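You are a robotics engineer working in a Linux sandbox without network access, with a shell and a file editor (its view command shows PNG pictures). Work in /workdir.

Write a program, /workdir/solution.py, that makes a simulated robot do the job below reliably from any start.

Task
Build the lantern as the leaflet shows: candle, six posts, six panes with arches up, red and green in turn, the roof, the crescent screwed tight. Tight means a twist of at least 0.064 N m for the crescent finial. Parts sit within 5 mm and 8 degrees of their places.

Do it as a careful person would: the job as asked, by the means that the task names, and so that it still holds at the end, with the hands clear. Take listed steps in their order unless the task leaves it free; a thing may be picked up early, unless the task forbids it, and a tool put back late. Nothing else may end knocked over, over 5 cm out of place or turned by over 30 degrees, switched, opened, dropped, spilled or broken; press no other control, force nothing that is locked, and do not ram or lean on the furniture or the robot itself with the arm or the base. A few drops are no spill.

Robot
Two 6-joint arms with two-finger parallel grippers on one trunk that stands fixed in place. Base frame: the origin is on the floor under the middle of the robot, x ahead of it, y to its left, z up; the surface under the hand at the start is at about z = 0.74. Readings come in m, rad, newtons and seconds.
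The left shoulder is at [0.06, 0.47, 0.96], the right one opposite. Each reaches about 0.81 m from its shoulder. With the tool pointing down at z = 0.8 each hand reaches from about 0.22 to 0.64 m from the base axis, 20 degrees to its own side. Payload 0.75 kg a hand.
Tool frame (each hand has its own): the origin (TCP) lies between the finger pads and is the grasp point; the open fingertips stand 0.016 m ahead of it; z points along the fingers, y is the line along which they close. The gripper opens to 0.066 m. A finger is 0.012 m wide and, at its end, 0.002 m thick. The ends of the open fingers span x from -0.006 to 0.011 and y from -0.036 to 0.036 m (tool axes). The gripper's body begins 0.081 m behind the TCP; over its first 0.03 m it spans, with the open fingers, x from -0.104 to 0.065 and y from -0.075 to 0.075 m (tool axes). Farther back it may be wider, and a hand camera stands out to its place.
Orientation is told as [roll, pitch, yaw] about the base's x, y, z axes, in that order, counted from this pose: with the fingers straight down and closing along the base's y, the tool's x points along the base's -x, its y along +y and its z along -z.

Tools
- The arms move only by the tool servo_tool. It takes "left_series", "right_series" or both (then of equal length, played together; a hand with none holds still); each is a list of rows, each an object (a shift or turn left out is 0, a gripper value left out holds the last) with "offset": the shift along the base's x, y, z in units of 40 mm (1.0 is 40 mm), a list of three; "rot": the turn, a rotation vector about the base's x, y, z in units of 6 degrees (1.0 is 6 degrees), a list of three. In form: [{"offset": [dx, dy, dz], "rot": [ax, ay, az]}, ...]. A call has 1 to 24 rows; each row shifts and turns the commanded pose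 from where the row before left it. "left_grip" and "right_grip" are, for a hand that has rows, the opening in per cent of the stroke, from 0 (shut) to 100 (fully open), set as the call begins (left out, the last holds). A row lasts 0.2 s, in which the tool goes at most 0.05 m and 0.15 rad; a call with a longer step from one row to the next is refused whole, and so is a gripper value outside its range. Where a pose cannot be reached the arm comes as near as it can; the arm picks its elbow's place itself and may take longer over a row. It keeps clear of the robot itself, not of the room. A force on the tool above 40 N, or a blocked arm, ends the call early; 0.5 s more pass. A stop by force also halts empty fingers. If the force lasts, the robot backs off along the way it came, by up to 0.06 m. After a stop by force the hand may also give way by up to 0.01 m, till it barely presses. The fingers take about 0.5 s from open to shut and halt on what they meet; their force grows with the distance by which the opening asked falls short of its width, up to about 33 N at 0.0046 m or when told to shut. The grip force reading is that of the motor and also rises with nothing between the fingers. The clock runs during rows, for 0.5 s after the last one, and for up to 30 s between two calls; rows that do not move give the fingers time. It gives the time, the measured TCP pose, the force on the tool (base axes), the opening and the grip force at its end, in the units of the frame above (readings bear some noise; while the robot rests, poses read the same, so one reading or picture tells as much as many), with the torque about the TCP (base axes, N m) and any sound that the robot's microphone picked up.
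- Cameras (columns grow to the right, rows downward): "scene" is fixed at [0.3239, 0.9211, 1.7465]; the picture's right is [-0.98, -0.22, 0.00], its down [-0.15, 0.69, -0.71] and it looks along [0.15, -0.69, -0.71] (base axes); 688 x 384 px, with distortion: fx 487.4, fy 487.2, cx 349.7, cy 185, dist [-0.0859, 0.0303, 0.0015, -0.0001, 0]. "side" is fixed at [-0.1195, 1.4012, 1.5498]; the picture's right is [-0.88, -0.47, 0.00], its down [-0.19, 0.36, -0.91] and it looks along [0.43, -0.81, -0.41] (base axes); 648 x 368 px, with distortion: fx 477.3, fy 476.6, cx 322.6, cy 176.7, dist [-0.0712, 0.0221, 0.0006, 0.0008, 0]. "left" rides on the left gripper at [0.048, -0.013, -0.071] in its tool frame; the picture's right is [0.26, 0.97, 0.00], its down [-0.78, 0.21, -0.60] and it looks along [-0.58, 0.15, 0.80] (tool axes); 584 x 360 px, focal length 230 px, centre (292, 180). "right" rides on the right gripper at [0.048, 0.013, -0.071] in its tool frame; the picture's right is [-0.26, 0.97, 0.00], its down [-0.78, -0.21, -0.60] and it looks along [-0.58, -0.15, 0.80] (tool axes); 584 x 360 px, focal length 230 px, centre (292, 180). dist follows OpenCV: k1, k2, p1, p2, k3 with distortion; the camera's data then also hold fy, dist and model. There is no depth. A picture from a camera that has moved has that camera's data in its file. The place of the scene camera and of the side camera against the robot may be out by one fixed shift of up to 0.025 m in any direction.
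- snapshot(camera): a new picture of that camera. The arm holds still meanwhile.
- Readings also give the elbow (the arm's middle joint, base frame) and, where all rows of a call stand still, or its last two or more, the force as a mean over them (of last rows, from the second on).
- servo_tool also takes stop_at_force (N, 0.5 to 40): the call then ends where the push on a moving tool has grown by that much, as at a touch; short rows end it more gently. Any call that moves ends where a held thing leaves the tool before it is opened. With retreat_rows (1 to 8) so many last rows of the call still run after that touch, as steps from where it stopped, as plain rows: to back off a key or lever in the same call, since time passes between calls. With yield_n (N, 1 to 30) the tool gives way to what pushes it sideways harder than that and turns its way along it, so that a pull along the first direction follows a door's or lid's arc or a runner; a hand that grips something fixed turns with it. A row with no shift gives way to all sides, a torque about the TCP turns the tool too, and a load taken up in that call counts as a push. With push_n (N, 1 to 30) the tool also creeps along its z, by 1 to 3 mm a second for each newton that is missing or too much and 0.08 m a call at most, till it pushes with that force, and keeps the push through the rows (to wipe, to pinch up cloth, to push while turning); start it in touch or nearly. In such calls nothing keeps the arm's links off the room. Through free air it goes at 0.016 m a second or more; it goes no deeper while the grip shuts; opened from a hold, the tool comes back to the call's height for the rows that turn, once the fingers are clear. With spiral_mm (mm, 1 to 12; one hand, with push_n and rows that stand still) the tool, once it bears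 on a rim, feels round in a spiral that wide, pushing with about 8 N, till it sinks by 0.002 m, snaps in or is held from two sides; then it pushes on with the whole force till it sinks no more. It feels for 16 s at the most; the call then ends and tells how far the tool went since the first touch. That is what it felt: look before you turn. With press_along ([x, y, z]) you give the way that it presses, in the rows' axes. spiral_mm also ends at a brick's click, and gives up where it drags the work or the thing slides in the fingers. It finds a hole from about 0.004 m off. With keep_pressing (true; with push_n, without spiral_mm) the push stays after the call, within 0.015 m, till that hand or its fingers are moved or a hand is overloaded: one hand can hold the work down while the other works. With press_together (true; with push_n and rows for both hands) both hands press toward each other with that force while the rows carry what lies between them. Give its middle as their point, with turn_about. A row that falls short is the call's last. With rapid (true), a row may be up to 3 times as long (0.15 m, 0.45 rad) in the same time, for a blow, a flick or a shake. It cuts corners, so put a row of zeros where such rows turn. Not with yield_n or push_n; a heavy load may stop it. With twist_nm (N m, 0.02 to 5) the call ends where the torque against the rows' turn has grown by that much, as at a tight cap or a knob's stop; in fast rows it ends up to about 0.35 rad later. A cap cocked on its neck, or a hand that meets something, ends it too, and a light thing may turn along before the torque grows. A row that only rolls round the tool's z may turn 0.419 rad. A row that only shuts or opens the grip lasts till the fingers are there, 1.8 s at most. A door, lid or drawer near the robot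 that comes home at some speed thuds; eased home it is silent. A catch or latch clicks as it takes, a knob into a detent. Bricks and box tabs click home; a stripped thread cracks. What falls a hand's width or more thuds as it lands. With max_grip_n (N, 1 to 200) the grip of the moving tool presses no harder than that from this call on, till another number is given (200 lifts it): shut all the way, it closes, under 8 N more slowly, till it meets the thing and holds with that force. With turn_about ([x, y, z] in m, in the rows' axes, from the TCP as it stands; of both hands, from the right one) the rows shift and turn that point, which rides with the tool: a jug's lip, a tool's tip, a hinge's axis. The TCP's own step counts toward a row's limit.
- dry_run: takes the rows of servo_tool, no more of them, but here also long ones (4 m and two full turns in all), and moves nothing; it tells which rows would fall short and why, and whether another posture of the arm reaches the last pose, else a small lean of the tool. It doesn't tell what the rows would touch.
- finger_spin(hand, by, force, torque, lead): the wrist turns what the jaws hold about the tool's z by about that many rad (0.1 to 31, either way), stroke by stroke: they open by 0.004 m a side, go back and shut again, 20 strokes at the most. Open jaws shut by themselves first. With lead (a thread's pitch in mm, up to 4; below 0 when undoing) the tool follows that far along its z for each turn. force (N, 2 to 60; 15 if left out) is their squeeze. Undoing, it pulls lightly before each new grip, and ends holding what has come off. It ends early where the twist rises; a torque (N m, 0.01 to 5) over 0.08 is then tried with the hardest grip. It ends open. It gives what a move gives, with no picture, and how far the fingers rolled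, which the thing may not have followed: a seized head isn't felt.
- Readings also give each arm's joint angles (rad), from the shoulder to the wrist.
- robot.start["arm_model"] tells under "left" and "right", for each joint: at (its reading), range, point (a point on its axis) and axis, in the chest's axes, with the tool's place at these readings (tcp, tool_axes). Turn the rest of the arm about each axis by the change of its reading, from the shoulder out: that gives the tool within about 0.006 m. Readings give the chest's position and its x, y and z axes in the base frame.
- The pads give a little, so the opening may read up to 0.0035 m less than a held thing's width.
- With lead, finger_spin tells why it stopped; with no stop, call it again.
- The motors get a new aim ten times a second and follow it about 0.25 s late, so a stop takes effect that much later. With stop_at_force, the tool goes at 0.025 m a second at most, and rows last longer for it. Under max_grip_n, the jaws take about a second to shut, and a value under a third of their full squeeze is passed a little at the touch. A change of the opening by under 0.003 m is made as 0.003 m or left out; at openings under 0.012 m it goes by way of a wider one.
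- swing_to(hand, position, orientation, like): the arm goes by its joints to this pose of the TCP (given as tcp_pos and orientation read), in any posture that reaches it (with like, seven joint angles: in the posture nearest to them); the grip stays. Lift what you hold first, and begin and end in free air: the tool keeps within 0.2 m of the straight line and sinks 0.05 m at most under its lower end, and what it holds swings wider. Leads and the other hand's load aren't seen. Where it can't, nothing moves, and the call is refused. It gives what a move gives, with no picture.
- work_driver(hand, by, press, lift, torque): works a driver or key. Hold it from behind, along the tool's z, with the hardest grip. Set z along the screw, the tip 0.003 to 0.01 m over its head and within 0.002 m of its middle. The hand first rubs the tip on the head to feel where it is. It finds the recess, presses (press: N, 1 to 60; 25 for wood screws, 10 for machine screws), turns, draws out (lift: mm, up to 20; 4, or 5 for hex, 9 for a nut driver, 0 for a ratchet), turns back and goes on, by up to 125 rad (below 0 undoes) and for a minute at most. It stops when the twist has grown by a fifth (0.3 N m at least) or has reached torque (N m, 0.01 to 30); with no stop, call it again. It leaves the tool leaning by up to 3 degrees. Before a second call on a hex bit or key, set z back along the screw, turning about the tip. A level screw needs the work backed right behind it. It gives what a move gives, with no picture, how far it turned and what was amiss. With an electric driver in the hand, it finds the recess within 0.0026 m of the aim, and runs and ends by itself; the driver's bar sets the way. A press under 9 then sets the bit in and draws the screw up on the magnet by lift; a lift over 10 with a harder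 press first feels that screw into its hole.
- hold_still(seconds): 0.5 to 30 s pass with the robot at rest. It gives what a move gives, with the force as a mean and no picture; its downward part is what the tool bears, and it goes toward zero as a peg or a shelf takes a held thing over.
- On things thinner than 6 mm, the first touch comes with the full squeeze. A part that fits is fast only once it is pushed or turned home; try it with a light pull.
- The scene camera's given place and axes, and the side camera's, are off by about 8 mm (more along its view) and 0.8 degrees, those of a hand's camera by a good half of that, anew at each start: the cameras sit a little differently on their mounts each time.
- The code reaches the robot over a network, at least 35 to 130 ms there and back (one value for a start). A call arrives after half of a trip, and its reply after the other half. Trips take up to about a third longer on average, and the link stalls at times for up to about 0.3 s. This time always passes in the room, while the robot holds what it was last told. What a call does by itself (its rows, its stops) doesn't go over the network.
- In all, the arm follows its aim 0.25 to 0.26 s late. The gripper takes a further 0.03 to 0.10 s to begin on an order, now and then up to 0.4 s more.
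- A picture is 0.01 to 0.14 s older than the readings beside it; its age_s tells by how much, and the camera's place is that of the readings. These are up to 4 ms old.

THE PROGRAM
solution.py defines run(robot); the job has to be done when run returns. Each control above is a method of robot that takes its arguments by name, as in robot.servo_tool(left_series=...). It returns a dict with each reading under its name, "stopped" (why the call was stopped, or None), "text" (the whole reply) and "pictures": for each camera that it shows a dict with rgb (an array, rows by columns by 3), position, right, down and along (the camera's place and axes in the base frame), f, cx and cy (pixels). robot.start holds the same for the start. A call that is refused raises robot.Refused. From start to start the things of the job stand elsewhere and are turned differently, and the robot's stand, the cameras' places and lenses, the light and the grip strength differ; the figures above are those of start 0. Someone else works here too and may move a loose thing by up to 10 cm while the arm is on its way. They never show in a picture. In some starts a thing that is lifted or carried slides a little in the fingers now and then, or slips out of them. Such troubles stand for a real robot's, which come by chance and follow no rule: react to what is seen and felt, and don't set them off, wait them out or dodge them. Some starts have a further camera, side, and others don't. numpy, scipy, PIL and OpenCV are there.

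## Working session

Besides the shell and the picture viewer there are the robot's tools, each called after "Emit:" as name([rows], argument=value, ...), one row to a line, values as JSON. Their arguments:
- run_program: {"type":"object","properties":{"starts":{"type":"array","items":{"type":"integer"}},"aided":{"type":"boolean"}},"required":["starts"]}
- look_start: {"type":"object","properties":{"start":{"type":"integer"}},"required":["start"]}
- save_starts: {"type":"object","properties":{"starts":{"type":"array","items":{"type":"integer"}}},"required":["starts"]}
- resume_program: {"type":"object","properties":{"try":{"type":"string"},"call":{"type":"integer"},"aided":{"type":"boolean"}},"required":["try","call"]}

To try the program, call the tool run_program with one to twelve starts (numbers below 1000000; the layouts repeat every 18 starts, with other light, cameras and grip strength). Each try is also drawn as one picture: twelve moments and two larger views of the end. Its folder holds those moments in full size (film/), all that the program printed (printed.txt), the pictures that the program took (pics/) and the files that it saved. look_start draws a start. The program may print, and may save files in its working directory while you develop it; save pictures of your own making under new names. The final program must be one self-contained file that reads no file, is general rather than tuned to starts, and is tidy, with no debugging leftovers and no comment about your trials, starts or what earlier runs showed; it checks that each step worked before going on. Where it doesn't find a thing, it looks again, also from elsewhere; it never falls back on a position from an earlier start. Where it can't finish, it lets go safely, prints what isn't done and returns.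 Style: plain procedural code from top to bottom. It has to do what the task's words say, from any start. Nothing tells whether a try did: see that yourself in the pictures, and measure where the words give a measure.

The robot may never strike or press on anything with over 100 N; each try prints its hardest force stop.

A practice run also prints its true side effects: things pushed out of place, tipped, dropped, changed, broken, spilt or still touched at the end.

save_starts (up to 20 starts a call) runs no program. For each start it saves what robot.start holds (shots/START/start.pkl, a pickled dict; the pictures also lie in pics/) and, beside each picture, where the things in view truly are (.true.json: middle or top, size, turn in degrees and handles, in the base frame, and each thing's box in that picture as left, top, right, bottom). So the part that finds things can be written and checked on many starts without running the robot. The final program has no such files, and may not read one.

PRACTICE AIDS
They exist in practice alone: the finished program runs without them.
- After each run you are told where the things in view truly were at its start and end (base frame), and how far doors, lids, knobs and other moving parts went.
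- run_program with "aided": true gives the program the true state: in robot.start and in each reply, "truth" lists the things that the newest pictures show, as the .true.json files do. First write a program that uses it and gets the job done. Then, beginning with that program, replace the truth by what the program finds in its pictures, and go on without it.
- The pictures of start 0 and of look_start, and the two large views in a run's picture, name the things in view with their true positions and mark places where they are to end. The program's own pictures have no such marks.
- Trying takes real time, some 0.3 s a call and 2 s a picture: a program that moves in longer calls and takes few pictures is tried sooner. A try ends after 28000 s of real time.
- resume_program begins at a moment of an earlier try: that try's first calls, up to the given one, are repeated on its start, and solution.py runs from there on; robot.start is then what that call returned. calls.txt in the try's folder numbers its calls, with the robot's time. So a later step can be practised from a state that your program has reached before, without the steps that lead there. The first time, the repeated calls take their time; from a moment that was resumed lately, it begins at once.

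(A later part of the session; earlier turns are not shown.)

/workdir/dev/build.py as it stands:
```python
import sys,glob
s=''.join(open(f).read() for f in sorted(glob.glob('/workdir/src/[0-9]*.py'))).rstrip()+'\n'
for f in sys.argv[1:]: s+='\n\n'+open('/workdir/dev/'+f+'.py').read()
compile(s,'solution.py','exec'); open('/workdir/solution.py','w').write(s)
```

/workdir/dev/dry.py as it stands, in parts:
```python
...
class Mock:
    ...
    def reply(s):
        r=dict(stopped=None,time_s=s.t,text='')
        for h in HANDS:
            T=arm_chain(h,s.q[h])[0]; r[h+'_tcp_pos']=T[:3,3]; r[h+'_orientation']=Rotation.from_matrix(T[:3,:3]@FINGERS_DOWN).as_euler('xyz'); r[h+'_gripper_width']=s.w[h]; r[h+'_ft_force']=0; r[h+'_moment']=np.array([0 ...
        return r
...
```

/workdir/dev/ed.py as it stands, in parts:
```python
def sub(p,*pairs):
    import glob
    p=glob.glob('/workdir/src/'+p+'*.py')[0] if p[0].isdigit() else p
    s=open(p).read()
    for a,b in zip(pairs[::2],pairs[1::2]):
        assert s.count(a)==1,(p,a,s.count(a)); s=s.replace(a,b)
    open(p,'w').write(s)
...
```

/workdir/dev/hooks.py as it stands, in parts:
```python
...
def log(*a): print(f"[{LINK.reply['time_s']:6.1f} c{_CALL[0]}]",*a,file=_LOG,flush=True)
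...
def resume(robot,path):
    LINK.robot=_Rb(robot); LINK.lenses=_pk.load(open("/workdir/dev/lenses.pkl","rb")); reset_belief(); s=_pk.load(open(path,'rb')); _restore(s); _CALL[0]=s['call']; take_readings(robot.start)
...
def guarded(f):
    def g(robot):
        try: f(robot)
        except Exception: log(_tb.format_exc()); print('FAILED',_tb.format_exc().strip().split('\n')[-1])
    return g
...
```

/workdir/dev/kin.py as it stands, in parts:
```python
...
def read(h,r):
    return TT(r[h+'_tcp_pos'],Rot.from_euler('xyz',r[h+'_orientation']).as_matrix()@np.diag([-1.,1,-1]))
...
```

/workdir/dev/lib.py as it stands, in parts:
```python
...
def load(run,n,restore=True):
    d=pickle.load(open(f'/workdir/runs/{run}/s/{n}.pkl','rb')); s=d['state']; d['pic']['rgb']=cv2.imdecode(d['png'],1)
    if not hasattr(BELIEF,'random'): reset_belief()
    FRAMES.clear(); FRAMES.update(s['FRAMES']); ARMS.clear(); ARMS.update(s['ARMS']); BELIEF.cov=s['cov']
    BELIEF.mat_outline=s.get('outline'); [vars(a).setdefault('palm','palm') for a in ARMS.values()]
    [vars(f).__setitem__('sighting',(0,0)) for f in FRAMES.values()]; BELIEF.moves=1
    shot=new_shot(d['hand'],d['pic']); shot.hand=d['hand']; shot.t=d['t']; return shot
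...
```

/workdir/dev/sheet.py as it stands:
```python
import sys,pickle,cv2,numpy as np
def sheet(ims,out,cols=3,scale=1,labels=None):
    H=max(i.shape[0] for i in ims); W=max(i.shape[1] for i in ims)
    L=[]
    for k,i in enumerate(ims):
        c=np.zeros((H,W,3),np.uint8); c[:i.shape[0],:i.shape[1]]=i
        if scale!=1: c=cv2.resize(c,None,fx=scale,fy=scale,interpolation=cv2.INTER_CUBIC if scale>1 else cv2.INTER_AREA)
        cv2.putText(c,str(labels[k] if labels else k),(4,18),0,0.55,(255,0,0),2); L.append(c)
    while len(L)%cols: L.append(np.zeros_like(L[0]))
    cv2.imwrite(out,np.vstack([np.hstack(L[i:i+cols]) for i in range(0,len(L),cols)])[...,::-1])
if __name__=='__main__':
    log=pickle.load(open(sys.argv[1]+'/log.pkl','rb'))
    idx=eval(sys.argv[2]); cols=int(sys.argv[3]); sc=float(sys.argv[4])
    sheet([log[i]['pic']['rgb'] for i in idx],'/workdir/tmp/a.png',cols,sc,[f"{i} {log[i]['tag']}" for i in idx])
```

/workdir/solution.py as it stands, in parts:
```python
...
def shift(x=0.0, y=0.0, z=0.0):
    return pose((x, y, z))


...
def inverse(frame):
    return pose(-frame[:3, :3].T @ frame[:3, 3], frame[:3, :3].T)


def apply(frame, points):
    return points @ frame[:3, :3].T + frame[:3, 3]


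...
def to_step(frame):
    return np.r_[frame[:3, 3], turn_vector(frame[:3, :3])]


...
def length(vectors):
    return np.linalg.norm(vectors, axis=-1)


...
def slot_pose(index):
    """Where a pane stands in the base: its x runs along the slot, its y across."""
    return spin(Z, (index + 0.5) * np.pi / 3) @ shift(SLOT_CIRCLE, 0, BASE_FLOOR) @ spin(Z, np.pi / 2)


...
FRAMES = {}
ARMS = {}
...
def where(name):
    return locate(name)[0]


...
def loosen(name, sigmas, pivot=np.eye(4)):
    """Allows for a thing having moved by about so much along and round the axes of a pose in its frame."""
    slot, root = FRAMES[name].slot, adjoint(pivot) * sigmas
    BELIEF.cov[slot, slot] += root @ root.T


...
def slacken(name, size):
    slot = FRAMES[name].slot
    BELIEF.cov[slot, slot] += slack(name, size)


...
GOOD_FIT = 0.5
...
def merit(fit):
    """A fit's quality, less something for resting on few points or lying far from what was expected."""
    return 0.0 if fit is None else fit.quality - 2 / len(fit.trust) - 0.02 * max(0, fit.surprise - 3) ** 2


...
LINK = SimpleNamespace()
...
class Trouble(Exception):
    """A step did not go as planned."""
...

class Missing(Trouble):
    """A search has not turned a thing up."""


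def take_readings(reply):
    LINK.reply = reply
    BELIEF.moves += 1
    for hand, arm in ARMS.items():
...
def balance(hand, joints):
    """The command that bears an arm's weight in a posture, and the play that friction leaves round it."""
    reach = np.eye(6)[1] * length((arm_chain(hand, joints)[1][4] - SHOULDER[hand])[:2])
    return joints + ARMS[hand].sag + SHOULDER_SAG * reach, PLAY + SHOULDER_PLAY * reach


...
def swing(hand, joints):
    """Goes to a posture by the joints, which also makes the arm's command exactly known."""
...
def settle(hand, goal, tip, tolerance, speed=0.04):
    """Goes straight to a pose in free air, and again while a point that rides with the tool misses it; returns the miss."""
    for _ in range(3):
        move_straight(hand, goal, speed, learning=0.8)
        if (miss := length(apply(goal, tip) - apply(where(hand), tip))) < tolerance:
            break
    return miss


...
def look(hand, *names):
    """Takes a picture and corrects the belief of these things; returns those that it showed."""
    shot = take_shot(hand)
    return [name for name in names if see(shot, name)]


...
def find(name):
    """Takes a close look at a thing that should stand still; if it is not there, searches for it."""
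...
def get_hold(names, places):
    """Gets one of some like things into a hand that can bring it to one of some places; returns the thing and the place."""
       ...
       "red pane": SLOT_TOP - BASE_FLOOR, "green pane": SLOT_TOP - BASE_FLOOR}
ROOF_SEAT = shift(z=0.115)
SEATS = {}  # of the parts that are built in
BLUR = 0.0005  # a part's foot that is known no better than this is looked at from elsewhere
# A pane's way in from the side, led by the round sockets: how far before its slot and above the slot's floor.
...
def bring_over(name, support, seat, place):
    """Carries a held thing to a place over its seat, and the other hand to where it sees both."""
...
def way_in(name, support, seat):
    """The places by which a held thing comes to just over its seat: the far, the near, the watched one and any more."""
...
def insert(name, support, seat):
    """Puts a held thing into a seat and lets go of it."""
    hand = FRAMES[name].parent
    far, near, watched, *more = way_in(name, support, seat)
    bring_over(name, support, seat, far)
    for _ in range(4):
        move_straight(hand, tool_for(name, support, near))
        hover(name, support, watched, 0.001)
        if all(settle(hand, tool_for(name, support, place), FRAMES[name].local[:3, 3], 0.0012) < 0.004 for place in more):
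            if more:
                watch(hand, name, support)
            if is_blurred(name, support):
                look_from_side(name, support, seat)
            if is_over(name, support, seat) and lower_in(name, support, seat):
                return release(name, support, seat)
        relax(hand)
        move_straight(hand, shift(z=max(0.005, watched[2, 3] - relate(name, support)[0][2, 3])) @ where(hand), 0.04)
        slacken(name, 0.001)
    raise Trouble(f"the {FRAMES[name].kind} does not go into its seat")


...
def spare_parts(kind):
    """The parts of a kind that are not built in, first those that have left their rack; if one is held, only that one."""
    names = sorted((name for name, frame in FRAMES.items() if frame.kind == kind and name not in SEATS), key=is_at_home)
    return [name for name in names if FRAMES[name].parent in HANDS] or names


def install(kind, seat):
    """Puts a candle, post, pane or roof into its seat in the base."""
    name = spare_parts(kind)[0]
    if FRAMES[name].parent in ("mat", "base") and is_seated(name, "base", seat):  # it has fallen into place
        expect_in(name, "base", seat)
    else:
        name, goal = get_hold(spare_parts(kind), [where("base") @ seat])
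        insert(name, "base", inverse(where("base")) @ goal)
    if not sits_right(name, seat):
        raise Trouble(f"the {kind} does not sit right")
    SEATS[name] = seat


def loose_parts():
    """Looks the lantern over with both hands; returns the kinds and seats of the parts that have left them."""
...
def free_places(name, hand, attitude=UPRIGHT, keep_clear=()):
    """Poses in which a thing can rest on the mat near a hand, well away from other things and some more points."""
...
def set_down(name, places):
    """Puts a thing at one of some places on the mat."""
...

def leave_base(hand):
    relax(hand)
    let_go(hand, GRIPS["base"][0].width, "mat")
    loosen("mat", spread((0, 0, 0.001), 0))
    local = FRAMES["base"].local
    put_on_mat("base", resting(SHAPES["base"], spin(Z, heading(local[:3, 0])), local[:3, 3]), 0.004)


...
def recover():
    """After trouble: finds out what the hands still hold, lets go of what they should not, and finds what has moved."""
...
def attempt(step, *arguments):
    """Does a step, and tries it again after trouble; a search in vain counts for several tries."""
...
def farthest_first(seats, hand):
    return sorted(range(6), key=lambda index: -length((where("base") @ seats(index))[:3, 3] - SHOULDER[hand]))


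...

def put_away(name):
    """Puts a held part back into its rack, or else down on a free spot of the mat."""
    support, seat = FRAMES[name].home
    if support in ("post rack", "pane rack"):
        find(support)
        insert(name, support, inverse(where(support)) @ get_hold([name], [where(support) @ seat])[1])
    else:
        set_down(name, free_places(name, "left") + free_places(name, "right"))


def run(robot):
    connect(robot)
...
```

```bash
cd /workdir && sed -n '/insert pane 2/,/hover pane 2/p' runs/051_start269/log.txt | cut -c1-160; awk '$1>=651 && $1<=668' runs/051_start269/servo.txt | cut -c1-230; cat dev/lib.py | head -40; awk '$1>=720 && $1<=800 {printf "%s:%s%s ", $1,$2,($4=="snapshot"?"S":($4=="swing_to"?"W":""))}' runs/050_start269/calls.txt; python3 - <<'E'
import json,glob,numpy as np
fs=sorted(glob.glob('runs/051_start269/pics/*_right.json'),key=lambda f:int(f.split('/')[-1].split('_')[0]))
for f in fs:
    j=json.load(open(f))
    if j['along'][2]<-.99 and abs(j['position'][0]-.42)<.02: print(f.split('/')[-1][:-11],j['position'],np.round(j['along'],3),np.round(j['right'],3))
E
```

```text
[ 831.2 c649] insert pane 2 right [ 0.85  0.87  1.05  0.77  1.08 -1.55]
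[ 835.8 c651]   shot 195 right base 0.67/42/s0.7
[ 835.8 c651]   shot 195 right pane 2 0.86/43/s0.6
[ 835.8 c651] side False True
[ 841.5 c653]   shot 196 left base 0.77/223/s0.6
[ 841.5 c653]   shot 196 left pane 2 0.84/155/s3.3
[ 843.8 c656]   shot 197 right base none
[ 843.8 c656]   shot 197 right pane 2 0.85/42/s0.9
[ 843.8 c657]   shot 198 left base 0.78/230/s1.2
[ 843.8 c657]   shot 198 left pane 2 0.74/158/s1.6
[ 846.0 c659] watched [-0.47 11.43 26.37] [-0.52 -0.18  0.34] [ 0.87  0.79  1.12  0.76  1.08 -1.52]
[ 853.6 c668]   shot 199 right base 0.80/20/s0.4
[ 853.6 c668]   shot 199 right pane 2 0.67/24/s1.5
[ 853.6 c669]   shot 200 left base 0.75/234/s0.6
[ 853.6 c669]   shot 200 left pane 2 0.81/157/s1.2
[ 853.6 c669] hover pane 2 [-0.25 -0.85 17.05]
652 left 21 -1.4621 0.17 2.1087 0.9995 0.7301 -2.0197 -1.4603 0.1669 2.0904 0.9972 0.7324 -2.0107 0.0028 0.0008 -0.0131 -0.0046 0.0037 0.0002 0.066 -1.9 9.3 1.3
654 right 3 0.8697 0.7586 1.145 0.7698 1.0782 -1.5227 0.8648 0.7481 1.1234 0.7705 1.0906 -1.5178 -0.0023 -0.0041 -0.0075 0.0129 0.0048 -0.0069 0.0018 -11.2 -13.0 -0.8
655 right 2 0.8654 0.7823 1.1268 0.7665 1.0812 -1.5278 0.8615 0.7734 1.105 0.7711 1.0891 -1.5231 -0.0025 -0.0034 -0.0108 0.009 0.0067 -0.0034 0.0018 -12.1 -13.4 0.1
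658 right 2 0.8652 0.7847 1.1223 0.7653 1.0725 -1.5291 0.8615 0.7728 1.1061 0.7715 1.0783 -1.5282 -0.0021 -0.0012 -0.0148 0.0075 0.0052 -0.0034 0.0018 -5.4 -7.5 1.1
659 right 2 0.8656 0.7853 1.1211 0.7607 1.0782 -1.5233 0.8615 0.7728 1.1061 0.7715 1.0908 -1.5295 -0.0021 -0.0012 -0.0148 0.0075 0.0067 -0.0034 0.0018 -7.7 -8.5 0.0
660 right 2 0.8643 0.8041 1.104 0.7616 1.0811 -1.5295 0.8615 0.7873 1.0972 0.7743 1.0775 -1.5362 -0.0021 -0.0012 -0.0148 0.0075 0.0078 -0.0034 0.0018 -12.1 -12.6 0.2
661 right 2 0.865 0.7922 1.1251 0.7669 1.0646 -1.5355 0.8655 0.738 1.1201 0.7765 1.0711 -1.5362 -0.0021 -0.007 -0.0036 0.0097 0.0011 -0.0037 0.0018 12.0 15.1 -3.4
662 right 2 0.8644 0.7952 1.1202 0.7643 1.0764 -1.5336 0.8659 0.7857 1.1019 0.7695 1.0841 -1.5307 -0.0016 -0.0031 -0.0095 0.0076 0.0078 -0.0037 0.0018 -10.9 -12.8 0.9
663 right 2 0.8642 0.8036 1.1193 0.7659 1.0677 -1.5338 0.8657 0.7956 1.0961 0.7768 1.0731 -1.5314 -0.0007 -0.0016 -0.0117 0.0077 0.0053 -0.0008 0.0018 -10.9 -13.1 1.1
664 right 2 0.8646 0.8084 1.1117 0.766 1.0714 -1.5318 0.866 0.7972 1.0917 0.7767 1.0817 -1.5315 -0.0007 -0.0001 -0.0161 0.0083 0.0078 -0.0008 0.0018 -11.4 -14.2 -0.2
665 right 2 0.8608 0.8195 1.0901 0.7667 1.0799 -1.5317 0.8597 0.8062 1.0729 0.7685 1.0891 -1.5263 -0.0007 -0.0022 -0.0145 0.0083 0.0074 -0.0008 0.0018 -12.5 -12.9 0.7
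666 right 2 0.856 0.8383 1.0532 0.7547 1.0977 -1.5224 0.8561 0.8283 1.0293 0.7562 1.1063 -1.5089 0.0006 -0.0044 -0.0118 0.0051 0.0064 0.0017 0.0018 -12.5 -13.4 0.5
667 right 2 0.8578 0.8447 1.0382 0.747 1.0995 -1.5002 0.8612 0.831 1.0241 0.7565 1.1063 -1.5019 0.0018 -0.002 -0.0166 0.0042 0.0058 0.0088 0.0018 -12.7 -13.6 1.5
"""development: load the source parts as one namespace"""
import glob,pickle,time,sys,os
for _f in sorted(glob.glob('/workdir/src/[0-9]*.py')): exec(compile(open(_f).read(),_f,'exec'))
np.set_printoptions(precision=4,suppress=True,linewidth=200)
sys.path.insert(0,'/workdir/dev')
from sheet import sheet
def rd(h,r): return pose(r[h+'_tcp_pos'],Rotation.from_euler('xyz',r[h+'_orientation']).as_matrix()@np.diag([-1.,1,-1]))
def campose(p):
    u,_,vt=np.linalg.svd(np.array([p['right'],p['down'],p['along']]).T); return pose(p['position'],u@vt)
def drawfit(shot,fits,n=450,box=None):
    E=[(f.edges,f.trust) if hasattr(f,'edges') else (f,np.ones(len(f.pixels))) for f in fits if f is not None]
    u=np.vstack([e.pixels for e,_ in E]+[np.zeros((0,2))])
    if box is None: box=np.r_[np.maximum(u.min(0)-8,0),np.minimum(u.max(0)+8,shot.size)] if len(u) else np.r_[0,0,shot.size]
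    b=np.array(box).astype(int); im=shot.rgb[b[1]:b[3],b[0]:b[2]]; s=n/max(im.shape[:2]); im=cv2.resize(im,None,fx=s,fy=s,interpolation=cv2.INTER_CUBIC)
    for e,tr in E:
        for a,v,t in zip(e.pixels,e.normals,tr):
            c=(a-b[:2]+.5)*s-.5; d=np.array([-v[1],v[0]])*min(3,s*.7)
            cv2.line(im,tuple(((c-d)*16).astype(int)),tuple(((c+d)*16).astype(int)),(255,0,255) if t>.4 else (0,255,255),1,cv2.LINE_AA,4)
    return im
def square(im,n=450):
    k=n/max(im.shape[:2]); return cv2.resize(im,None,fx=k,fy=k,interpolation=cv2.INTER_AREA if k<1 else cv2.INTER_CUBIC)
GAINS={}
def load(run,n,restore=True):
    d=pickle.load(open(f'/workdir/runs/{run}/s/{n}.pkl','rb')); s=d['state']; d['pic']['rgb']=cv2.imdecode(d['png'],1)
    if not hasattr(BELIEF,'random'): reset_belief()
    FRAMES.clear(); FRAMES.update(s['FRAMES']); ARMS.clear(); ARMS.update(s['ARMS']); BELIEF.cov=s['cov']
    BELIEF.mat_outline=s.get('outline'); [vars(a).setdefault('palm','palm') for a in ARMS.values()]
    [vars(f).__setitem__('sighting',(0,0)) for f in FRAMES.values()]; BELIEF.moves=1
    shot=new_shot(d['hand'],d['pic']); shot.hand=d['hand']; shot.t=d['t']; return shot
def state(path):
    reset_belief(); s=pickle.load(open(path,'rb')); FRAMES.clear(); FRAMES.update(s['FRAMES']); ARMS.update(s['ARMS']); BELIEF.cov=s['cov']; BELIEF.mat_outline=s.get('outline'); SEATS.update(s.get('SEATS',{})); [vars(f).__setitem__('sighting',(0,0)) for f in FRAMES.values()]; [vars(a).setdefault('palm','palm') for a in ARMS.values()]; LINK.lenses=pickle.load(open('/workdir/dev/lenses.pkl','rb')); return s
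def mm(v): return (np.asarray(v)*1e3).round(1)
def note(*a): print('   ',*a)
def wire(shot,shape,T,im,s=1,col=(0,255,0)):
    for _,e in shape.solids:
        lo,up=np.split(e,2)
        for a,b in zip(np.vstack([lo,lo,up]),np.vstack([up,np.roll(lo,1,0),np.roll(up,1,0)])):
            P=apply(T,np.linspace(a,b,30)); P=P[P[:,2]>.012]
            if len(P)>1: cv2.polylines(im,[(((project(shot,P)+.5)*s-.5)*16).astype(np.int32)],0,col,1,cv2.LINE_AA,4)
    return im
720:1007.1S 721:1011.3 722:1011.3S 723:1012.5 724:1013.9 725:1015.1 726:1016.4 727:1016.5S 728:1020.4 729:1020.4S 730:1025.2 731:1031.2 732:1036.3 733:1036.4S 734:1042.7 735:1042.7S 736:1044.2 737:1045.1 738:1045.2S 739:1045.3S 740:1046.4 741:1047.4 742:1048.3 743:1049.3 744:1050.3 745:1051.5 746:1052.6 747:1053.7 748:1054.6 749:1055.6 750:1055.6S 751:1055.8S 752:1056.9 753:1057.8 754:1058.8 755:1060.0 756:1061.1 757:1062.1 758:1063.1 759:1064.3 760:1065.5 761:1066.4 762:1067.4 763:1067.4S 764:1067.6S 765:1068.9 766:1070.1 767:1071.0 768:1072.0 769:1072.9 770:1074.1 771:1075.0 772:1076.4 773:1077.5 774:1078.5 775:1079.5 776:1080.4 777:1080.5S 778:1080.6S 779:1081.7 780:1082.7 781:1083.7 782:1084.6 783:1085.6 784:1086.7 785:1087.7 786:1088.8 787:1089.8 788:1090.8 789:1091.5 790:1091.5S 791:1096.0 792:1096.0S 793:1100.8 794:1100.9S 795:1102.8 796:1102.8S 797:1107.4 798:1107.4S 799:1108.7 800:1109.7 649 [0.4171, -0.0204, 0.9962] [ 0.054  0.084 -0.995] [-0.314 -0.944 -0.097]
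654 [0.4184, -0.0005, 0.9806] [ 0.046  0.066 -0.997] [-0.313 -0.947 -0.078]
669 [0.4197, 0.0128, 0.9694] [ 0.046  0.072 -0.996] [-0.31  -0.947 -0.083]
682 [0.4209, 0.0136, 0.9548] [ 0.05   0.073 -0.996] [-0.299 -0.951 -0.084]
```

```bash
cd /workdir && ls runs/050_start269/pics | grep png | sort -n | awk -F_ '$1>=780 && $1<=860' | tr '\n' ' '; ls runs/051_start269/pics | grep png | sort -n | awk -F_ '$1>=645 && $1<=672' | tr '\n' ' '; python3 - <<'E'
import cv2,numpy as np
L=['050_start269/pics/789_left','050_start269/pics/793_left','050_start269/pics/849_left','051_start269/pics/655_left','050_start269/pics/792_right','051_start269/pics/654_right']
ims=[cv2.imread('runs/'+n+'.png') for n in L]
ims=[np.zeros((360,584,3),np.uint8) if i is None else i for i in ims]
for im,n in zip(ims,L): cv2.putText(im,n[:3]+n[17:],(5,350),0,.6,(0,255,255),2)
cv2.imwrite('/tmp/s.png',np.vstack([np.hstack(ims[i:i+2]) for i in (0,2,4)]))
E
```

```text
780_right.png 782_left.png 786_right.png 789_left.png 792_right.png 793_left.png 804_right.png 805_left.png 817_right.png 818_left.png 831_right.png 832_left.png 844_right.png 846_left.png 849_left.png 851_right.png 853_left.png 856_right.png 857_left.png 645_left.png 649_right.png 651_left.png 654_right.png 655_left.png 669_right.png 670_left.png 
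```

View /tmp/s.png

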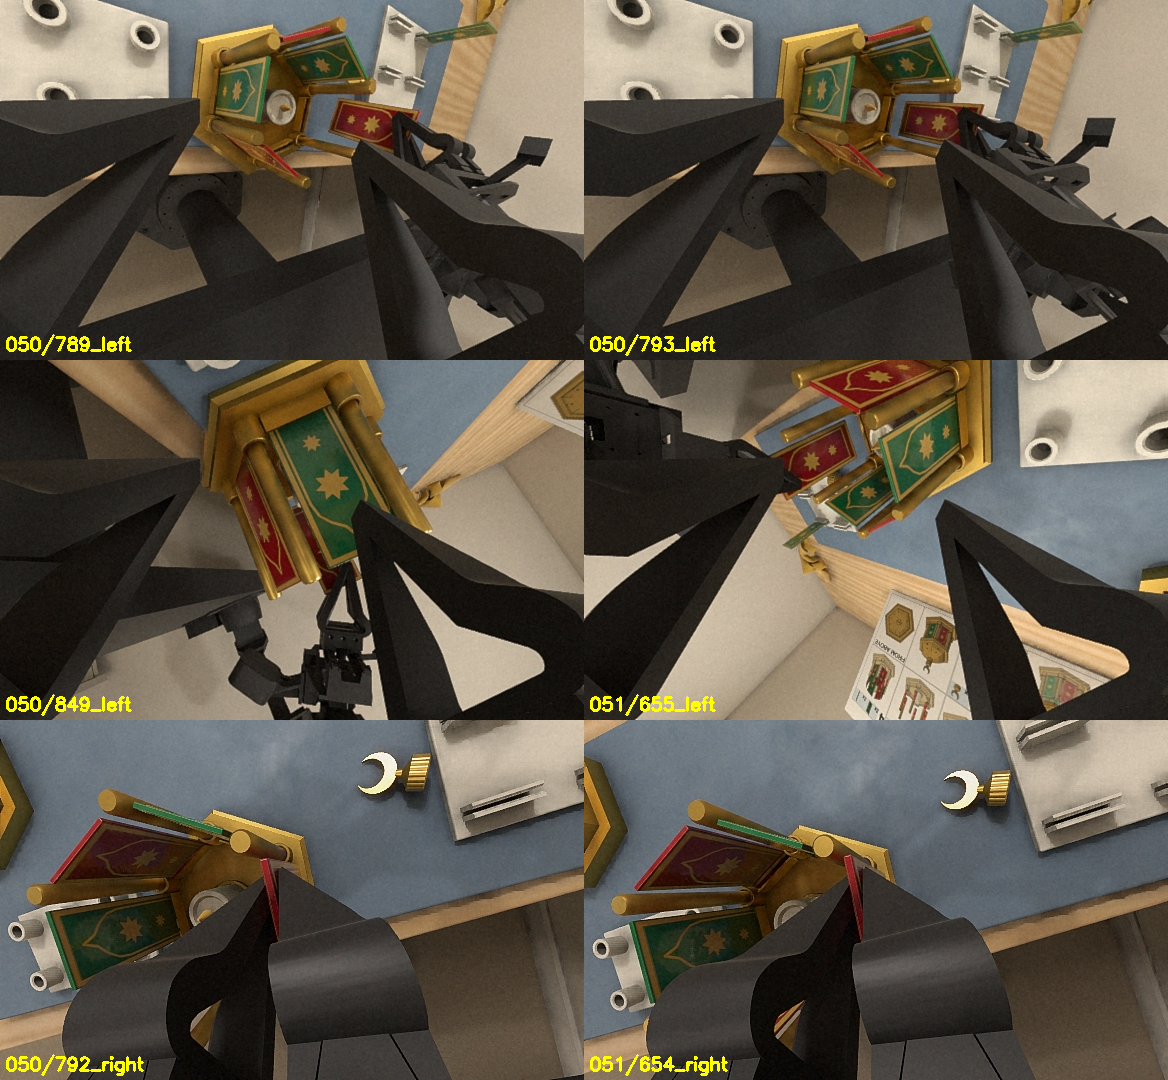

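```bash
cd /workdir; grep -h "TROUBLE" runs/04[3-9]_*/log.txt | sed 's/.*TROUBLE//' | sort | uniq -c | sort -rn | head -20; python3 - <<'E'
import glob,re,numpy as np
# pane entries: number of servo calls between the first watch and 'hover'
for f in sorted(glob.glob('runs/049_*/log.txt')):
    out=[];cur=None
    for l in open(f):
        m=re.match(r'\[\s*[\d.]+ c(\d+)\] (.*)',l)
        if not m: continue
        c,t=int(m[1]),m[2]
        if t.startswith('insert pane'): cur=[c,t.split()[3][0],0]
        elif cur and 'shot' in t and 'pane' in t: cur[2]+=1
        elif cur and t.startswith('hover pane'): out.append(f"{cur[1]}{c-cur[0]}/{cur[2]}"); cur=None
    print(f[5:17],out)
E
sed -n 1,200p dev/dry.py | head -90
```

```text
     17  install let go for practice
     12  install the post is nowhere to be seen
      7  <lambda> no grip on the green pane is within reach
      6  start_thread no grip on the crescent is within reach
      6  <lambda> no grip on the red pane is within reach
      3  start_thread let go for practice
      3  no grip on the green pane is within reach
      2  start_thread the left hand missed the crescent
      2  move_base stopped in row 3 (left hand): the held thing left the tool; the commanded pose is now the measured one
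      2  install no grip on the post is within reach
      1  start_thread stopped in row 5 (right hand): the held thing left the tool; the commanded pose is now the measured one
      1  install the post does not go into its seat
      1  install the left arm cannot go straight there
      1  install stopped in row 5 (left hand): the held thing left the tool; the commanded pose is now the measured one
049_start257 ['l23/6', 'l19/6', 'r19/6', 'r15/6', 'r20/6', 'r28/7']
049_start258 ['l20/6', 'l22/7', 'r24/6', 'r16/6', 'r22/6', 'r21/6']
049_start259 ['r22/6', 'l17/6', 'r20/6', 'r19/6', 'r19/6', 'r20/6']
049_start260 ['l17/6', 'l18/6', 'r23/6', 'r18/7', 'r18/6', 'r17/6']
049_start261 ['l17/6', 'r24/6', 'r19/6', 'r22/7', 'r16/6', 'r20/6']
049_start262 ['l24/6', 'l23/6', 'r23/6', 'r20/6', 'r26/6', 'r25/6']
049_start263 ['l23/6', 'l20/7', 'l19/6', 'l19/6', 'l23/6', 'l17/6']
049_start264 ['l16/6', 'l19/6', 'r21/6', 'r20/6', 'r24/6', 'r21/6']
049_start265 ['l17/6', 'l23/6', 'r22/6', 'r22/6', 'r20/6', 'r23/6']
049_start266 ['l18/6', 'l24/6', 'r26/6', 'r18/6', 'r19/6', 'r21/6']
049_start267 ['l22/6', 'l18/6', 'r23/6', 'r20/6', 'r15/6', 'r21/6']
049_start268 ['r17/6', 'l21/6', 'r22/6', 'r20/6', 'r24/6', 'r20/6']
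"""dry.py layouts... : the job with a mock robot and perfect sight"""
exec(open('/workdir/dev/lib.py').read())
import json,traceback
_gl=glob;_js=json
H=open('/workdir/dev/hooks.py').read(); exec(H[H.index('KIND='):H.index('_run=None')])
np.set_printoptions(precision=2)
V=int(os.environ.get('V',0)); OUT=[]
def mm(v): return (np.asarray(v)*1e3).round(1)
def note(*a):
    if V or a[0] in ('TROUBLE',): print(f'  [{R.t:.0f}]',*a)
    if a[0]=='pick': OUT.append(f"{a[1][:2]}{a[2][0].upper()}{a[4]:.1f}")
    if a[0]=='handover': OUT.append('>')
    if a[0]=='insert': OUT.append(f"e{a[3][2]:.1f}")
    if a[0]=='building place': OUT.append(str([float(x) for x in a[2]]+[round(float(length(a[1][:2]/1e3-apply(where('crescent'),Z*.028)[:2])),2)]))
def checkpoint(t): OUT.append('|')
class Mock:
    Refused=RuntimeError
    def __init__(s,n):
        s.start=pickle.load(open(f'/workdir/shots/{n}/start.pkl','rb')); s.t=0; s.w={h:.066 for h in HANDS}; s.next=0; s.shots=0
        s.q={h:arm_joints(h,rd(h,s.start)) for h in HANDS}; s.c={h:arm_chain(h,s.q[h])[0] for h in HANDS}
    def reply(s):
        r=dict(stopped=None,time_s=s.t,text='')
        for h in HANDS:
            T=arm_chain(h,s.q[h])[0]; r[h+'_tcp_pos']=T[:3,3]; r[h+'_orientation']=Rotation.from_matrix(T[:3,:3]@FINGERS_DOWN).as_euler('xyz'); r[h+'_gripper_width']=s.w[h]; r[h+'_ft_force']=0; r[h+'_moment']=np.array([0,0,.3*('crescent' in FRAMES and FRAMES['crescent'].parent=='roof' and nut_height()<-.0003)])
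        return r
    def go(s,h): a=arm_joints(h,s.c[h]); r=np.eye(6)[1]*length((arm_chain(h,a-.05*np.eye(6)[1]*-.5)[1][4]-SHOULDER[h])[:2]); a=a-SHOULDER_SAG*r; p=PLAY+SHOULDER_PLAY*r; s.q[h]=np.clip(s.q[h],a-p,a+p)
    def servo_tool(s,**k):
        for h in HANDS:
            for row in k.get(h+'_series',[]):
                o=np.array(row.get('offset',(0,0,0)))*.04; r=np.array(row.get('rot',(0,0,0)))*ROW_TURN; assert length(o)<=.05 and length(r)<=.15
                s.c[h]=pose(s.c[h][:3,3]+o,turn(r)@s.c[h][:3,:3]); s.go(h); s.t+=.2
            if h+'_grip' in k: s.w[h]=k[h+'_grip']*.00066 or (s.next-.0013)
        s.t+=.6; return s.reply()
    def swing_to(s,hand,position,orientation,like):
        s.c[hand]=pose(position,Rotation.from_euler('xyz',orientation).as_matrix()@FINGERS_DOWN); s.go(hand); return s.reply()
    def snapshot(s,camera): s.shots+=1; s.t+=.2; return dict(pictures=s.start['pictures'])
def see(shot,name):
    e=visible_edges(shot,shape_of(name),relate(name,shot.camera)[0],obstacles(shot,name)); ok=len(e.slopes)>=20
    if V>1: print('     see',shot.hand,name,len(e.slopes))
    if ok: accept(shot,name,SimpleNamespace(weight=e.slopes.T@e.slopes*.6,pull=np.zeros(6)))
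    return ok
LAST={}
_gh=get_hold
def get_hold(*a): LAST['get_hold']=a; return _gh(*a)
_tr=travel
def travel(*a): LAST['travel']=a; return _tr(*a)
_take=take
def take(hand,name,grip,width): R.next=width; _take(hand,name,grip,width)
_tm=take_moon
def take_moon(hand): R.next=.003; _tm(hand)
_st=start_thread
def start_thread(): _st(); OUT.append('thread')
def search(name,shots=()): raise Trouble('search '+name)
def add_things(): pass
def survey():
    for hand in HANDS: swing(hand,PARKED[hand])
    BELIEF.random=rg=np.random.default_rng(int(os.environ.get('SEED',0))); from_truth(truth_list(S))
    if os.environ.get('SEED'):
        d=pose(np.r_[rg.normal(0,.008,2),0])
        for n in ('base','roof','candle','crescent','post rack','pane rack'): FRAMES[n].local=d@FRAMES[n].local@(spin(Z,rg.uniform(0,7)) if n in ('base','roof','candle') else np.eye(4))
    c=FRAMES['post rack'].local; a=wrap(heading(c[:3,0]),np.pi); p=FRAMES['pane rack'].local[:3,3]
    ys=[FRAMES[n].local[1,3]+d for n,d in (('post rack',.09),('roof',.09))]; y=(max(ys)+p[1]-.085)/2
    BELIEF.mat_outline=apply(shift(*c[:3,3])@spin(Z,a),rectangle(-.068,.262,-.657,.193,0))[:,:2]
    for h in HANDS:
        for v in OVERVIEWS[:3]: see(take_overview(h,v),'base')
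        park(h)
if __name__=='__main__':
  for S in map(int,sys.argv[1:]):
    R=Mock(S); OUT.clear(); t=time.time()
    try: connect(R); SEATS.clear(); build(); [park(h) for h in HANDS]
    except Trouble as e: OUT.append('FAILED '+str(e)); pickle.dump(dict(FRAMES=FRAMES,ARMS=ARMS,cov=BELIEF.cov,outline=BELIEF.mat_outline,SEATS=SEATS,LAST=LAST),open(f'/tmp/fail{S}.pkl','wb'))
    print(S,f'cpu {time.time()-t:.0f} sim {R.t:.0f} shots {R.shots}',' '.join(OUT),flush=True)
```

```bash
cd /workdir && cat src/70_handling.py
```

```text
# ---------------------------------------------------------------- handling a thing

BEHIND = 0.011  # how far behind a part the fingertips come down to push it


def with_support(name):
    """A thing, after the rack or base that it stands in."""
    parent = FRAMES[name].parent
    return [parent, name] if FRAMES[parent].kind else [name]


def pinch(hand, name, grip):
    """From now on the thing rides with the hand, whose pads have drawn it into the plane between them."""
    slip = to_step(relate(name, hand)[0] @ grip) * (1, 0, 1, 0, 1, 0)
    put(name, hand, from_step(slip) @ inverse(grip), spread(0, (0, 0, 0.02)))
    loosen(name, (0.001, 0.0003, 0.001, 0.006, 0.015, 0.006), grip)


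def take(hand, name, grip, width):
    """Closes a hand on a thing that lies somewhere or is in the other hand."""
    kind, giver = FRAMES[name].kind, FRAMES[name].parent
    travel(hand, joints_for(hand, where(name) @ grip @ shift(z=-REACH_IN)), opening_for(width))
    if not look(hand, *with_support(name)):
        note("not seen before the grip:", name)
        if giver in HANDS:
            look(giver, name)
        elif not inspect(OTHER[hand], name, *with_support(name)[:-1]):
            raise Trouble(f"the {kind} is not where it was")
    move_straight(hand, where(name) @ grip @ shift(z=-REACH_IN * 0.7))
    line_up(hand, where(name) @ grip @ shift(z=-REACH_IN * 0.7), np.zeros(3), 0.0015, 1)
    move_straight(hand, where(name) @ grip)
    line_up(hand, where(name) @ grip, np.zeros(3), 0.0008, 2)
    lower = shift(z=-0.003) @ where(name) @ grip
    if giver == "mat" and gap(hand_parts(lower, width)[:1], surroundings(hand, [name])) < 0:  # down to what it lies on
        push_to(hand, lower)
    note("at grip", name, mm(to_step(inverse(grip) @ relate(hand, name)[0])))
    set_grip(hand, 0, max_grip_n=20 if width > 0.03 else 200)
    note("gripped", mm(ARMS[hand].opening), mm(width))
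    if not max(0.0007, width - 0.0045) < ARMS[hand].opening < width + 0.0015:
        let_go(hand, width)
        raise Trouble(f"the {hand} hand missed the {kind}")
    pinch(hand, name, grip)


def let_go(hand, width, parent=None):
    """Opens a hand and draws it back along its fingers; what it held is left on the parent."""
    name = held_by(hand)
    set_grip(hand, opening_for(width))
    if name:
        attach(name, parent)
    move_straight(hand, where(hand) @ shift(z=-REACH_IN), 0.05)


def find_held(name):
    """Looks how a thing sits in the fingers, in which it may have slid or swung."""
    hand = FRAMES[name].parent
    for size in (0.0007, 0.003, 0.008):
        slacken(name, size)
        if look(hand, name) or inspect(OTHER[hand], name):
            return


def on_mat(*ignore):
    """The things on the mat, in its frame, but for these and what rides on them."""
    return pack([(shape_of(name), relate(name, "mat")[0]) for name in things()
                 if rides_on(name, "mat") and not any(name == other or rides_on(name, other) for other in ignore)])


def openness(name, step, others):
    """How far a level step takes a lying part from other things, above all tall ones, without meeting them or leaving the mat."""
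    shape, here = shape_of(name), FRAMES[name].local
    points = apply(pose(step) @ here, shape.vertices)
    free = (length(points[:, None, :2] - others.cloud[:, :2]) - 0.5 * others.cloud[:, 2]).min()
    passing = min(gap([(shape, pose(part * step + 0.002 * Z) @ here)], others) for part in np.linspace(0.1, 1, 8))
    return min(free, 0.03) + 8 * min(passing, 0) + min(within_mat(points).min() - 0.01, 0) - 0.05 * length(step)


def ways_to_push(name):
    """Hands, tool poses just behind a lying part, and level steps by which they can push it into the open; the best first."""
    shape, random, others = shape_of(name), BELIEF.random, on_mat(name)
    points, middle = apply(where(name), shape.cloud), apply(where(name), shape.centre)
    steps = [turn(Z * (heading(where(name)[:3, 2]) + index * np.pi / 2 + random.uniform(-0.4, 0.4))) @ X * far
             for index, far in enumerate(np.linspace(0.03, 0.11, 80))]
    for step, hand in product(sorted(steps, key=lambda step: -openness(name, step, others))[:40], HANDS):
        on_line = points[np.abs(np.cross(points - middle, unit(step))[:, 2]) < 0.008]
        rim = on_line[np.argmin(on_line @ unit(step) + on_line[:, 2])]
        start = middle + unit(step) * ((rim - middle) @ unit(step) - BEHIND)
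        start[2] = max(rim[2], where("mat")[2, 3]) + 0.001
        before, after = surroundings(hand, [OTHER[hand]]), surroundings(hand, [name, OTHER[hand]])
        for lean in np.linspace(0, 0.9, 150):
            tool = pose(start, tool_axes(random.uniform(0, 7), lean, random.uniform(0, 7))) @ TIP
            tool = shift(z=0.0052 * abs(tool[2, 0])) @ tool
            stroke = [pose(part * (step + BEHIND * unit(step))) @ tool for part in (1, 0.7, 0.35)]
            if (max(tool_cost(hand, end, LIFT) for end in (tool, stroke[0])) < 4 and has_room(hand, tool, 0, before, 0)
                    and all(has_room(hand, on_way, 0, after, 0) for on_way in stroke)):
                yield hand, tool, step


def push_out(name, hand, tool, step):
    """Pushes a lying part along with shut fingertips that glide on the mat."""
    note("push out", name, hand, mm(step), "lean", np.arccos(-tool[2, 2]))
    travel(hand, joints_for(hand, tool @ shift(z=-REACH_IN)), 0)
    move_straight(hand, shift(z=0.003) @ tool)
    push_to(hand, shift(z=-0.005) @ tool)
    note("  down", mm((where(hand) - tool)[:3, 3]), LINK.reply[hand + "_ft_force"])
    push_to(hand, pose(step + BEHIND * unit(step) - 0.005 * Z) @ tool)
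    note("  pushed", mm((where(hand) - tool)[:3, 3]), LINK.reply[hand + "_ft_force"])
    put(name, "mat", pose(step) @ FRAMES[name].local, np.zeros(6))
    attach(name, None)
    relax(hand)
    let_go(hand, 0)


def pick_up(name, endings):
    for margin in (MARGIN, 0, -MARGIN):
        cost, *choice = choose_grip(name, endings, margin)
        if cost < np.inf:
            break
    else:
        if FRAMES[name].parent == "mat" and (way := next(ways_to_push(name), None)):
            push_out(name, *way)
        raise Trouble(f"no grip on the {FRAMES[name].kind} is within reach")
    hand, grip, width = choice
    note("pick", name, hand, "lean", np.arccos(-(where(name) @ grip)[2, 2]), mm(grip[:3, 3]), joints_for(hand, where(name) @ grip))
    take(hand, name, grip, width)
    move_straight(hand, shift(z=LIFT) @ where(hand), 0.05)
    find_held(name)


def hand_over(name, options):
    """Passes a held thing to the other hand, in one of the grips that this hand can finish with."""
    giver = FRAMES[name].parent
    taker, giver_width = OTHER[giver], ARMS[giver].opening + 0.0013
    for _, second, width in islice(second_grips(name, inverse(FRAMES[name].local), giver_width, options), 6):
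        place = meeting_place(giver, name, second, width)
        if place is not None:
            break
    else:
        raise Trouble(f"the hands cannot meet on the {FRAMES[name].kind}")
    note("handover", name, mm(second[:3, 3]), joints_for(giver, place @ inverse(FRAMES[name].local)), joints_for(taker, place @ second))
    travel(giver, joints_for(giver, place @ inverse(FRAMES[name].local)))
    slacken(name, 0.0007)
    inspect(taker, name)
    take(taker, name, second, width)
    let_go(giver, giver_width)
    slacken(name, 0.001)
    look(taker, name)
    look(giver, name)
    park(giver)


def best_ending(name, places):
    """Of some places and their likenesses, the one that the holding hand brings a thing to most easily, with its cost."""
    hand, grip = FRAMES[name].parent, inverse(FRAMES[name].local)
    room = surroundings(hand, [OTHER[hand]])
    goals = likenesses(name, places)
    costs = [tool_cost(hand, goal @ grip, LIFT) for goal in goals]
    return next(((costs[k] + extra, goals[k]) for margin, extra in ((-0.0005, 0), (-0.003, 2)) for k in np.argsort(costs)
                 if costs[k] < 4.5 and has_room(hand, goals[k] @ grip, ARMS[hand].opening, room, margin)), (np.inf, None))


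def is_at_home(name):
    return FRAMES[name].parent == FRAMES[name].home[0]


def get_hold(names, places):
    """Gets one of some like things into a hand that can bring it to one of some places; returns the thing and the place."""
    name, kind = names[0], FRAMES[names[0]].kind
    endings = {hand: usable_grips(hand, name, places, GRIPS[kind], surroundings(hand, [name, OTHER[hand]])) for hand in HANDS}
    note("endings", name, {hand: [round(float(c), 2) for c, i, _ in options[:3]] for hand, options in endings.items()})
    if len(names) > 1:
        name = min(names, key=lambda name: (choose_grip(name, endings)[0] if FRAMES[name].parent else np.inf)
                   + length(relate(name, "base")[0][:3, 3]) + 10 * is_at_home(name))
    if FRAMES[name].parent not in HANDS:
        find(name)
        pick_up(name, endings)
    for passes in range(4):
        hand = FRAMES[name].parent
        cost, goal = best_ending(name, places)
        onward = next(second_grips(name, inverse(FRAMES[name].local), ARMS[hand].opening + 0.0013, endings[OTHER[hand]]), (np.inf,))
        if cost < min(onward[0] + HANDOVER_COST + passes, RELAY_COST + 1):
            if kind == "post" and goal[2, 2] < 0:  # its other end is now its foot
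                put(name, hand, FRAMES[name].local @ END_OVER_END, spread(0.0005, 0.005))
                goal = goal @ END_OVER_END
            return name, goal
        hand_over(name, endings[OTHER[hand]] if onward[0] < np.inf else RELAYS.get(kind, []))
    raise Trouble(f"the {kind} is held in a way that does not reach its place")
```

```bash
cd /workdir && cat dev/ed.py && python3 - <<'E'
exec(open('dev/ed.py').read())
sub('50','''class Missing(Trouble):
    """A search has not turned a thing up."""
''','''class Missing(Trouble):
    """A search has not turned a thing up."""


class Misfit(Trouble):
    """A held thing does not go into its seat."""
''')
sub('50','''        if (miss := length(apply(goal, tip) - apply(where(hand), tip))) < tolerance:
''','''        note("  settle", mm(apply(where(hand), tip) - apply(goal, tip)), mm(ARMS[hand].joints - ARMS[hand].sent), mm(ARMS[hand].sag), LINK.reply[hand + "_ft_force"])
        if (miss := length(apply(goal, tip) - apply(where(hand), tip))) < tolerance:
''')
sub('80','''    raise Trouble(f"the {FRAMES[name].kind} does not go into its seat")''','''    raise Misfit(f"the {FRAMES[name].kind} does not go into its seat")''')
sub('80','''        name, goal = get_hold(spare_parts(kind), [where("base") @ seat])
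        insert(name, "base", inverse(where("base")) @ goal)
''','''        name, goal = get_hold(spare_parts(kind), [where("base") @ seat])
        try:
            insert(name, "base", inverse(where("base")) @ goal)
        except Misfit:
            if FRAMES[name].home[0] in RACKS:  # the next try begins with a fresh grip
                put_away(name)
            raise
''')
old='''def put_away(name):
    """Puts a held part back into its rack, or else down on a free spot of the mat."""
    support, seat = FRAMES[name].home
    if support in ("post rack", "pane rack"):
        find(support)
        insert(name, support, inverse(where(support)) @ get_hold([name], [where(support) @ seat])[1])
    else:
        set_down(name, free_places(name, "left") + free_places(name, "right"))


'''
sub('90',old,'')
sub('80','def leave_base(hand):',old.replace('("post rack", "pane rack")','RACKS')+'def leave_base(hand):')
sub('80','ROOF_SEAT = shift(z=0.115)\n','ROOF_SEAT = shift(z=0.115)\nRACKS = ("post rack", "pane rack")\n')
E
grep -n "RACKS\|\.home" src/*.py; cat > dev/re269.py <<'E'
def mm(v): return (np.asarray(v)*1e3).round(2)
def note(*a): log(*[np.round(x,2) if isinstance(x,(float,np.floating)) else x for x in a])
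def log_fit(shot,name,fit,moved):
    log('  shot',shot.n,shot.hand,name,'none' if fit is None else f"{'' if merit(fit)>=GOOD_FIT else 'X'}{fit.quality:.2f}/{len(fit.trust)}/s{fit.surprise:.1f}{' MOVED' if moved else ''}")
    L=LINK.robot.truth; L=L['things'] if isinstance(L,dict) else L or []
    if 'pane' in name: log('   TRUTH',[(t['name'][:9],np.round(t['centre'],4).tolist(),t['yaw'],t['tilt']) for t in L if t['name']=='lantern base' or (t['name']=='red pane' and t['centre'][2]>.823)])
def run(robot):
    d=_pk.load(open('/workdir/runs/051_start269/s/198.pkl','rb')); s=d['state']; s['call']=737; s['tints']=_pk.load(open('/workdir/runs/051_start269/cp_posts.pkl','rb'))['tints']
    _pk.dump(s,open('st.pkl','wb')); resume(robot,'st.pkl')
    for h,a in ARMS.items(): a.aim=a.sent=a.joints; swing(h,balance(h,a.joints)[0])
    FRAMES['pane 2'].local=FRAMES['pane 2'].local
    loosen('pane 2',(0.002,0.0003,0.002,0.006,0.1,0.006),inverse(FRAMES['pane 2'].local))
    slacken('base',0.002)
    look('left','base','pane 2'); look('right','base','pane 2')
    note('held',mm(to_step(inverse(s['FRAMES']['pane 2'].local)@FRAMES['pane 2'].local)),mm(inverse(FRAMES['pane 2'].local)[:3,3]),inverse(FRAMES['pane 2'].local)[:3,2])
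    first=farthest_first(socket_pose,'right')[0]; seat=slot_pose(first-3); note('seat at',(where('base')@seat)[:3,3],where('pane 2')[:3,3])
    n=[0]
    try: install('red pane',seat)
    except Trouble as e:
        note('TROUBLE',e); recover(); install('red pane',seat)
    note('DONE')
    # the fallback, whatever happened above
    real=insert
    def once(name,support,seat):
        if support=='base' and not n[0]:
            n[0]=1; bring_over(name,support,seat,way_in(name,support,seat)[0]); raise Misfit('for practice')
        real(name,support,seat)
    globals()['insert']=once
    attempt(install,'green pane',slot_pose(first+2)); note('DONE 2')
run=guarded(run)
E
python3 dev/build.py hooks re269 && python3 -c "import ast;ast.parse(open('/workdir/solution.py').read())"
```

```text
def sub(p,*pairs):
    import glob
    p=glob.glob('/workdir/src/'+p+'*.py')[0] if p[0].isdigit() else p
    s=open(p).read()
    for a,b in zip(pairs[::2],pairs[1::2]):
        assert s.count(a)==1,(p,a,s.count(a)); s=s.replace(a,b)
    open(p,'w').write(s)
def redef(p,name,new):
    """replace a top-level function"""
    import glob,re
    p=glob.glob('/workdir/src/'+p+'*.py')[0]; s=open(p).read()
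    m=re.search(r'^def '+name+r'\(.*?(?=^\S|\Z)',s[:],re.S|re.M); a=m.start()
    m2=re.search(r'^[^\s)]',s[a+4:].split('\n',1)[1],re.M); b=len(s) if m2 is None else a+4+len(s[a+4:].split('\n',1)[0])+1+m2.start()
    open(p,'w').write(s[:a]+(new.strip('\n')+'\n\n\n' if new.strip() else '')+s[b:])
src/70_handling.py:163:    return FRAMES[name].parent == FRAMES[name].home[0]
src/80_steps.py:7:RACKS = ("post rack", "pane rack")
src/80_steps.py:199:            if FRAMES[name].home[0] in RACKS:  # the next try begins with a fresh grip
src/80_steps.py:283:    support, seat = FRAMES[name].home
src/80_steps.py:284:    if support in RACKS:
```

Emit:
resume_program(try="050_start269", call=737, aided=true)

```text
start 269: the program ran to its end; ended at 1047 s after 4 calls; force stops 0; side effects: lantern pane2 is still touched; picture: runs/052_start269/film.png
truly, at the start (base frame, m): lantern base middle [0.589, 0.039, 0.768], turned -93.0 degrees; battery candle middle [0.365, 0.075, 0.785], turned -57.0 degrees; brass post middle [0.407, 0.321, 0.817], turned -92.0 degrees; red pane middle [0.424, -0.167, 0.816], turned -92.0 degrees; brass post middle [0.405, 0.261, 0.817], turned -92.0 degrees; green pane middle [0.499, -0.169, 0.816], turned -92.0 degrees; brass post middle [0.403, 0.201, 0.817], turned -92.0 degrees; red pane middle [0.574, -0.172, 0.816], turned -92.0 degrees; brass post middle [0.467, 0.319, 0.817], turned -92.0 degrees; green pane middle [0.421, -0.252, 0.816], turned -92.0 degrees; brass post middle [0.465, 0.259, 0.817], turned -92.0 degrees; red pane middle [0.496, -0.254, 0.816], turned -92.0 degrees; brass post middle [0.463, 0.199, 0.817], turned -92.0 degrees; green pane middle [0.571, -0.257, 0.816], turned -92.0 degrees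; lantern roof middle [0.629, 0.341, 0.796], turned 2.0 degrees; crescent finial middle [0.479, -0.098, 0.761], turned 153.0 degrees
truly, at the end (base frame, m): lantern base middle [0.418, 0.077, 0.768], turned -66.0 degrees; battery candle middle [0.417, 0.077, 0.798], turned -136.0 degrees; brass post middle [0.351, 0.084, 0.821], turned -122.0 degrees; red pane middle [0.371, 0.112, 0.82], turned 53.0 degrees; brass post middle [0.378, 0.022, 0.821], turned -144.0 degrees; green pane middle [0.467, 0.041, 0.82], turned -126.0 degrees; brass post middle [0.486, 0.069, 0.821], turned -127.0 degrees; red pane middle [0.408, 0.006, 0.847], turned 173.0 degrees; brass post middle [0.391, 0.139, 0.821], turned -96.0 degrees; green pane middle [0.426, 0.135, 0.82], turned -6.0 degrees; brass post middle [0.459, 0.131, 0.821], turned -95.0 degrees; red pane middle [0.472, 0.101, 0.82], turned -66.0 degrees; brass post middle [0.445, 0.014, 0.821], turned -67.0 degrees; green pane middle [0.573, -0.257, 0.816], turned -92.0 degrees; lantern roof middle [0.629, 0.341, 0.796], turned 2.0 degrees; crescent finial middle [0.479, -0.098, 0.761], turned 153.0 degrees
FAILED IndexError: list index out of range
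```

```bash
cd /workdir && cp tmp/solution_050.py solution.py; d=$(ls -d runs/052*); echo $d; cut -c1-210 $d/log.txt | head -110
```

```text
runs/052_start269
[1046.7 c740]   shot 1 left base 0.71/327/s1.1
[1046.7 c740]   shot 1 left pane 2 X0.24/159/s2.5
[1046.7 c740]    TRUTH [('lantern b', [0.418, 0.077, 0.768], -66.0, 0), ('red pane', [0.408, 0.006, 0.847], 173.0, 1)]
[1046.7 c741]   shot 2 right base 0.74/124/s0.6
[1046.7 c741]   shot 2 right pane 2 X0.19/38/s1.0
[1046.7 c741]    TRUTH [('lantern b', [0.418, 0.077, 0.768], -66.0, 0), ('red pane', [0.408, 0.006, 0.847], 173.0, 1)]
[1046.7 c741] held [ 0.01  0.   -0.    0.    0.02 -0.04] [  9.1   -0.13 102.84] [ 0.71 -0.   -0.7 ]
[1046.7 c741] seat at [0.42 0.02 0.77] [0.52 0.   0.87]
[1046.7 c741] Traceback (most recent call last):
  File "solution.py", line 2681, in g
    try: f(robot)
         ~^^^^^^^
  File "solution.py", line 2725, in run
    try: install('red pane',seat)
         ~~~~~~~^^^^^^^^^^^^^^^^^
  File "solution.py", line 2184, in install
    name = spare_parts(kind)[0]
           ~~~~~~~~~~~~~~~~~^^^
IndexError: list index out of range
```

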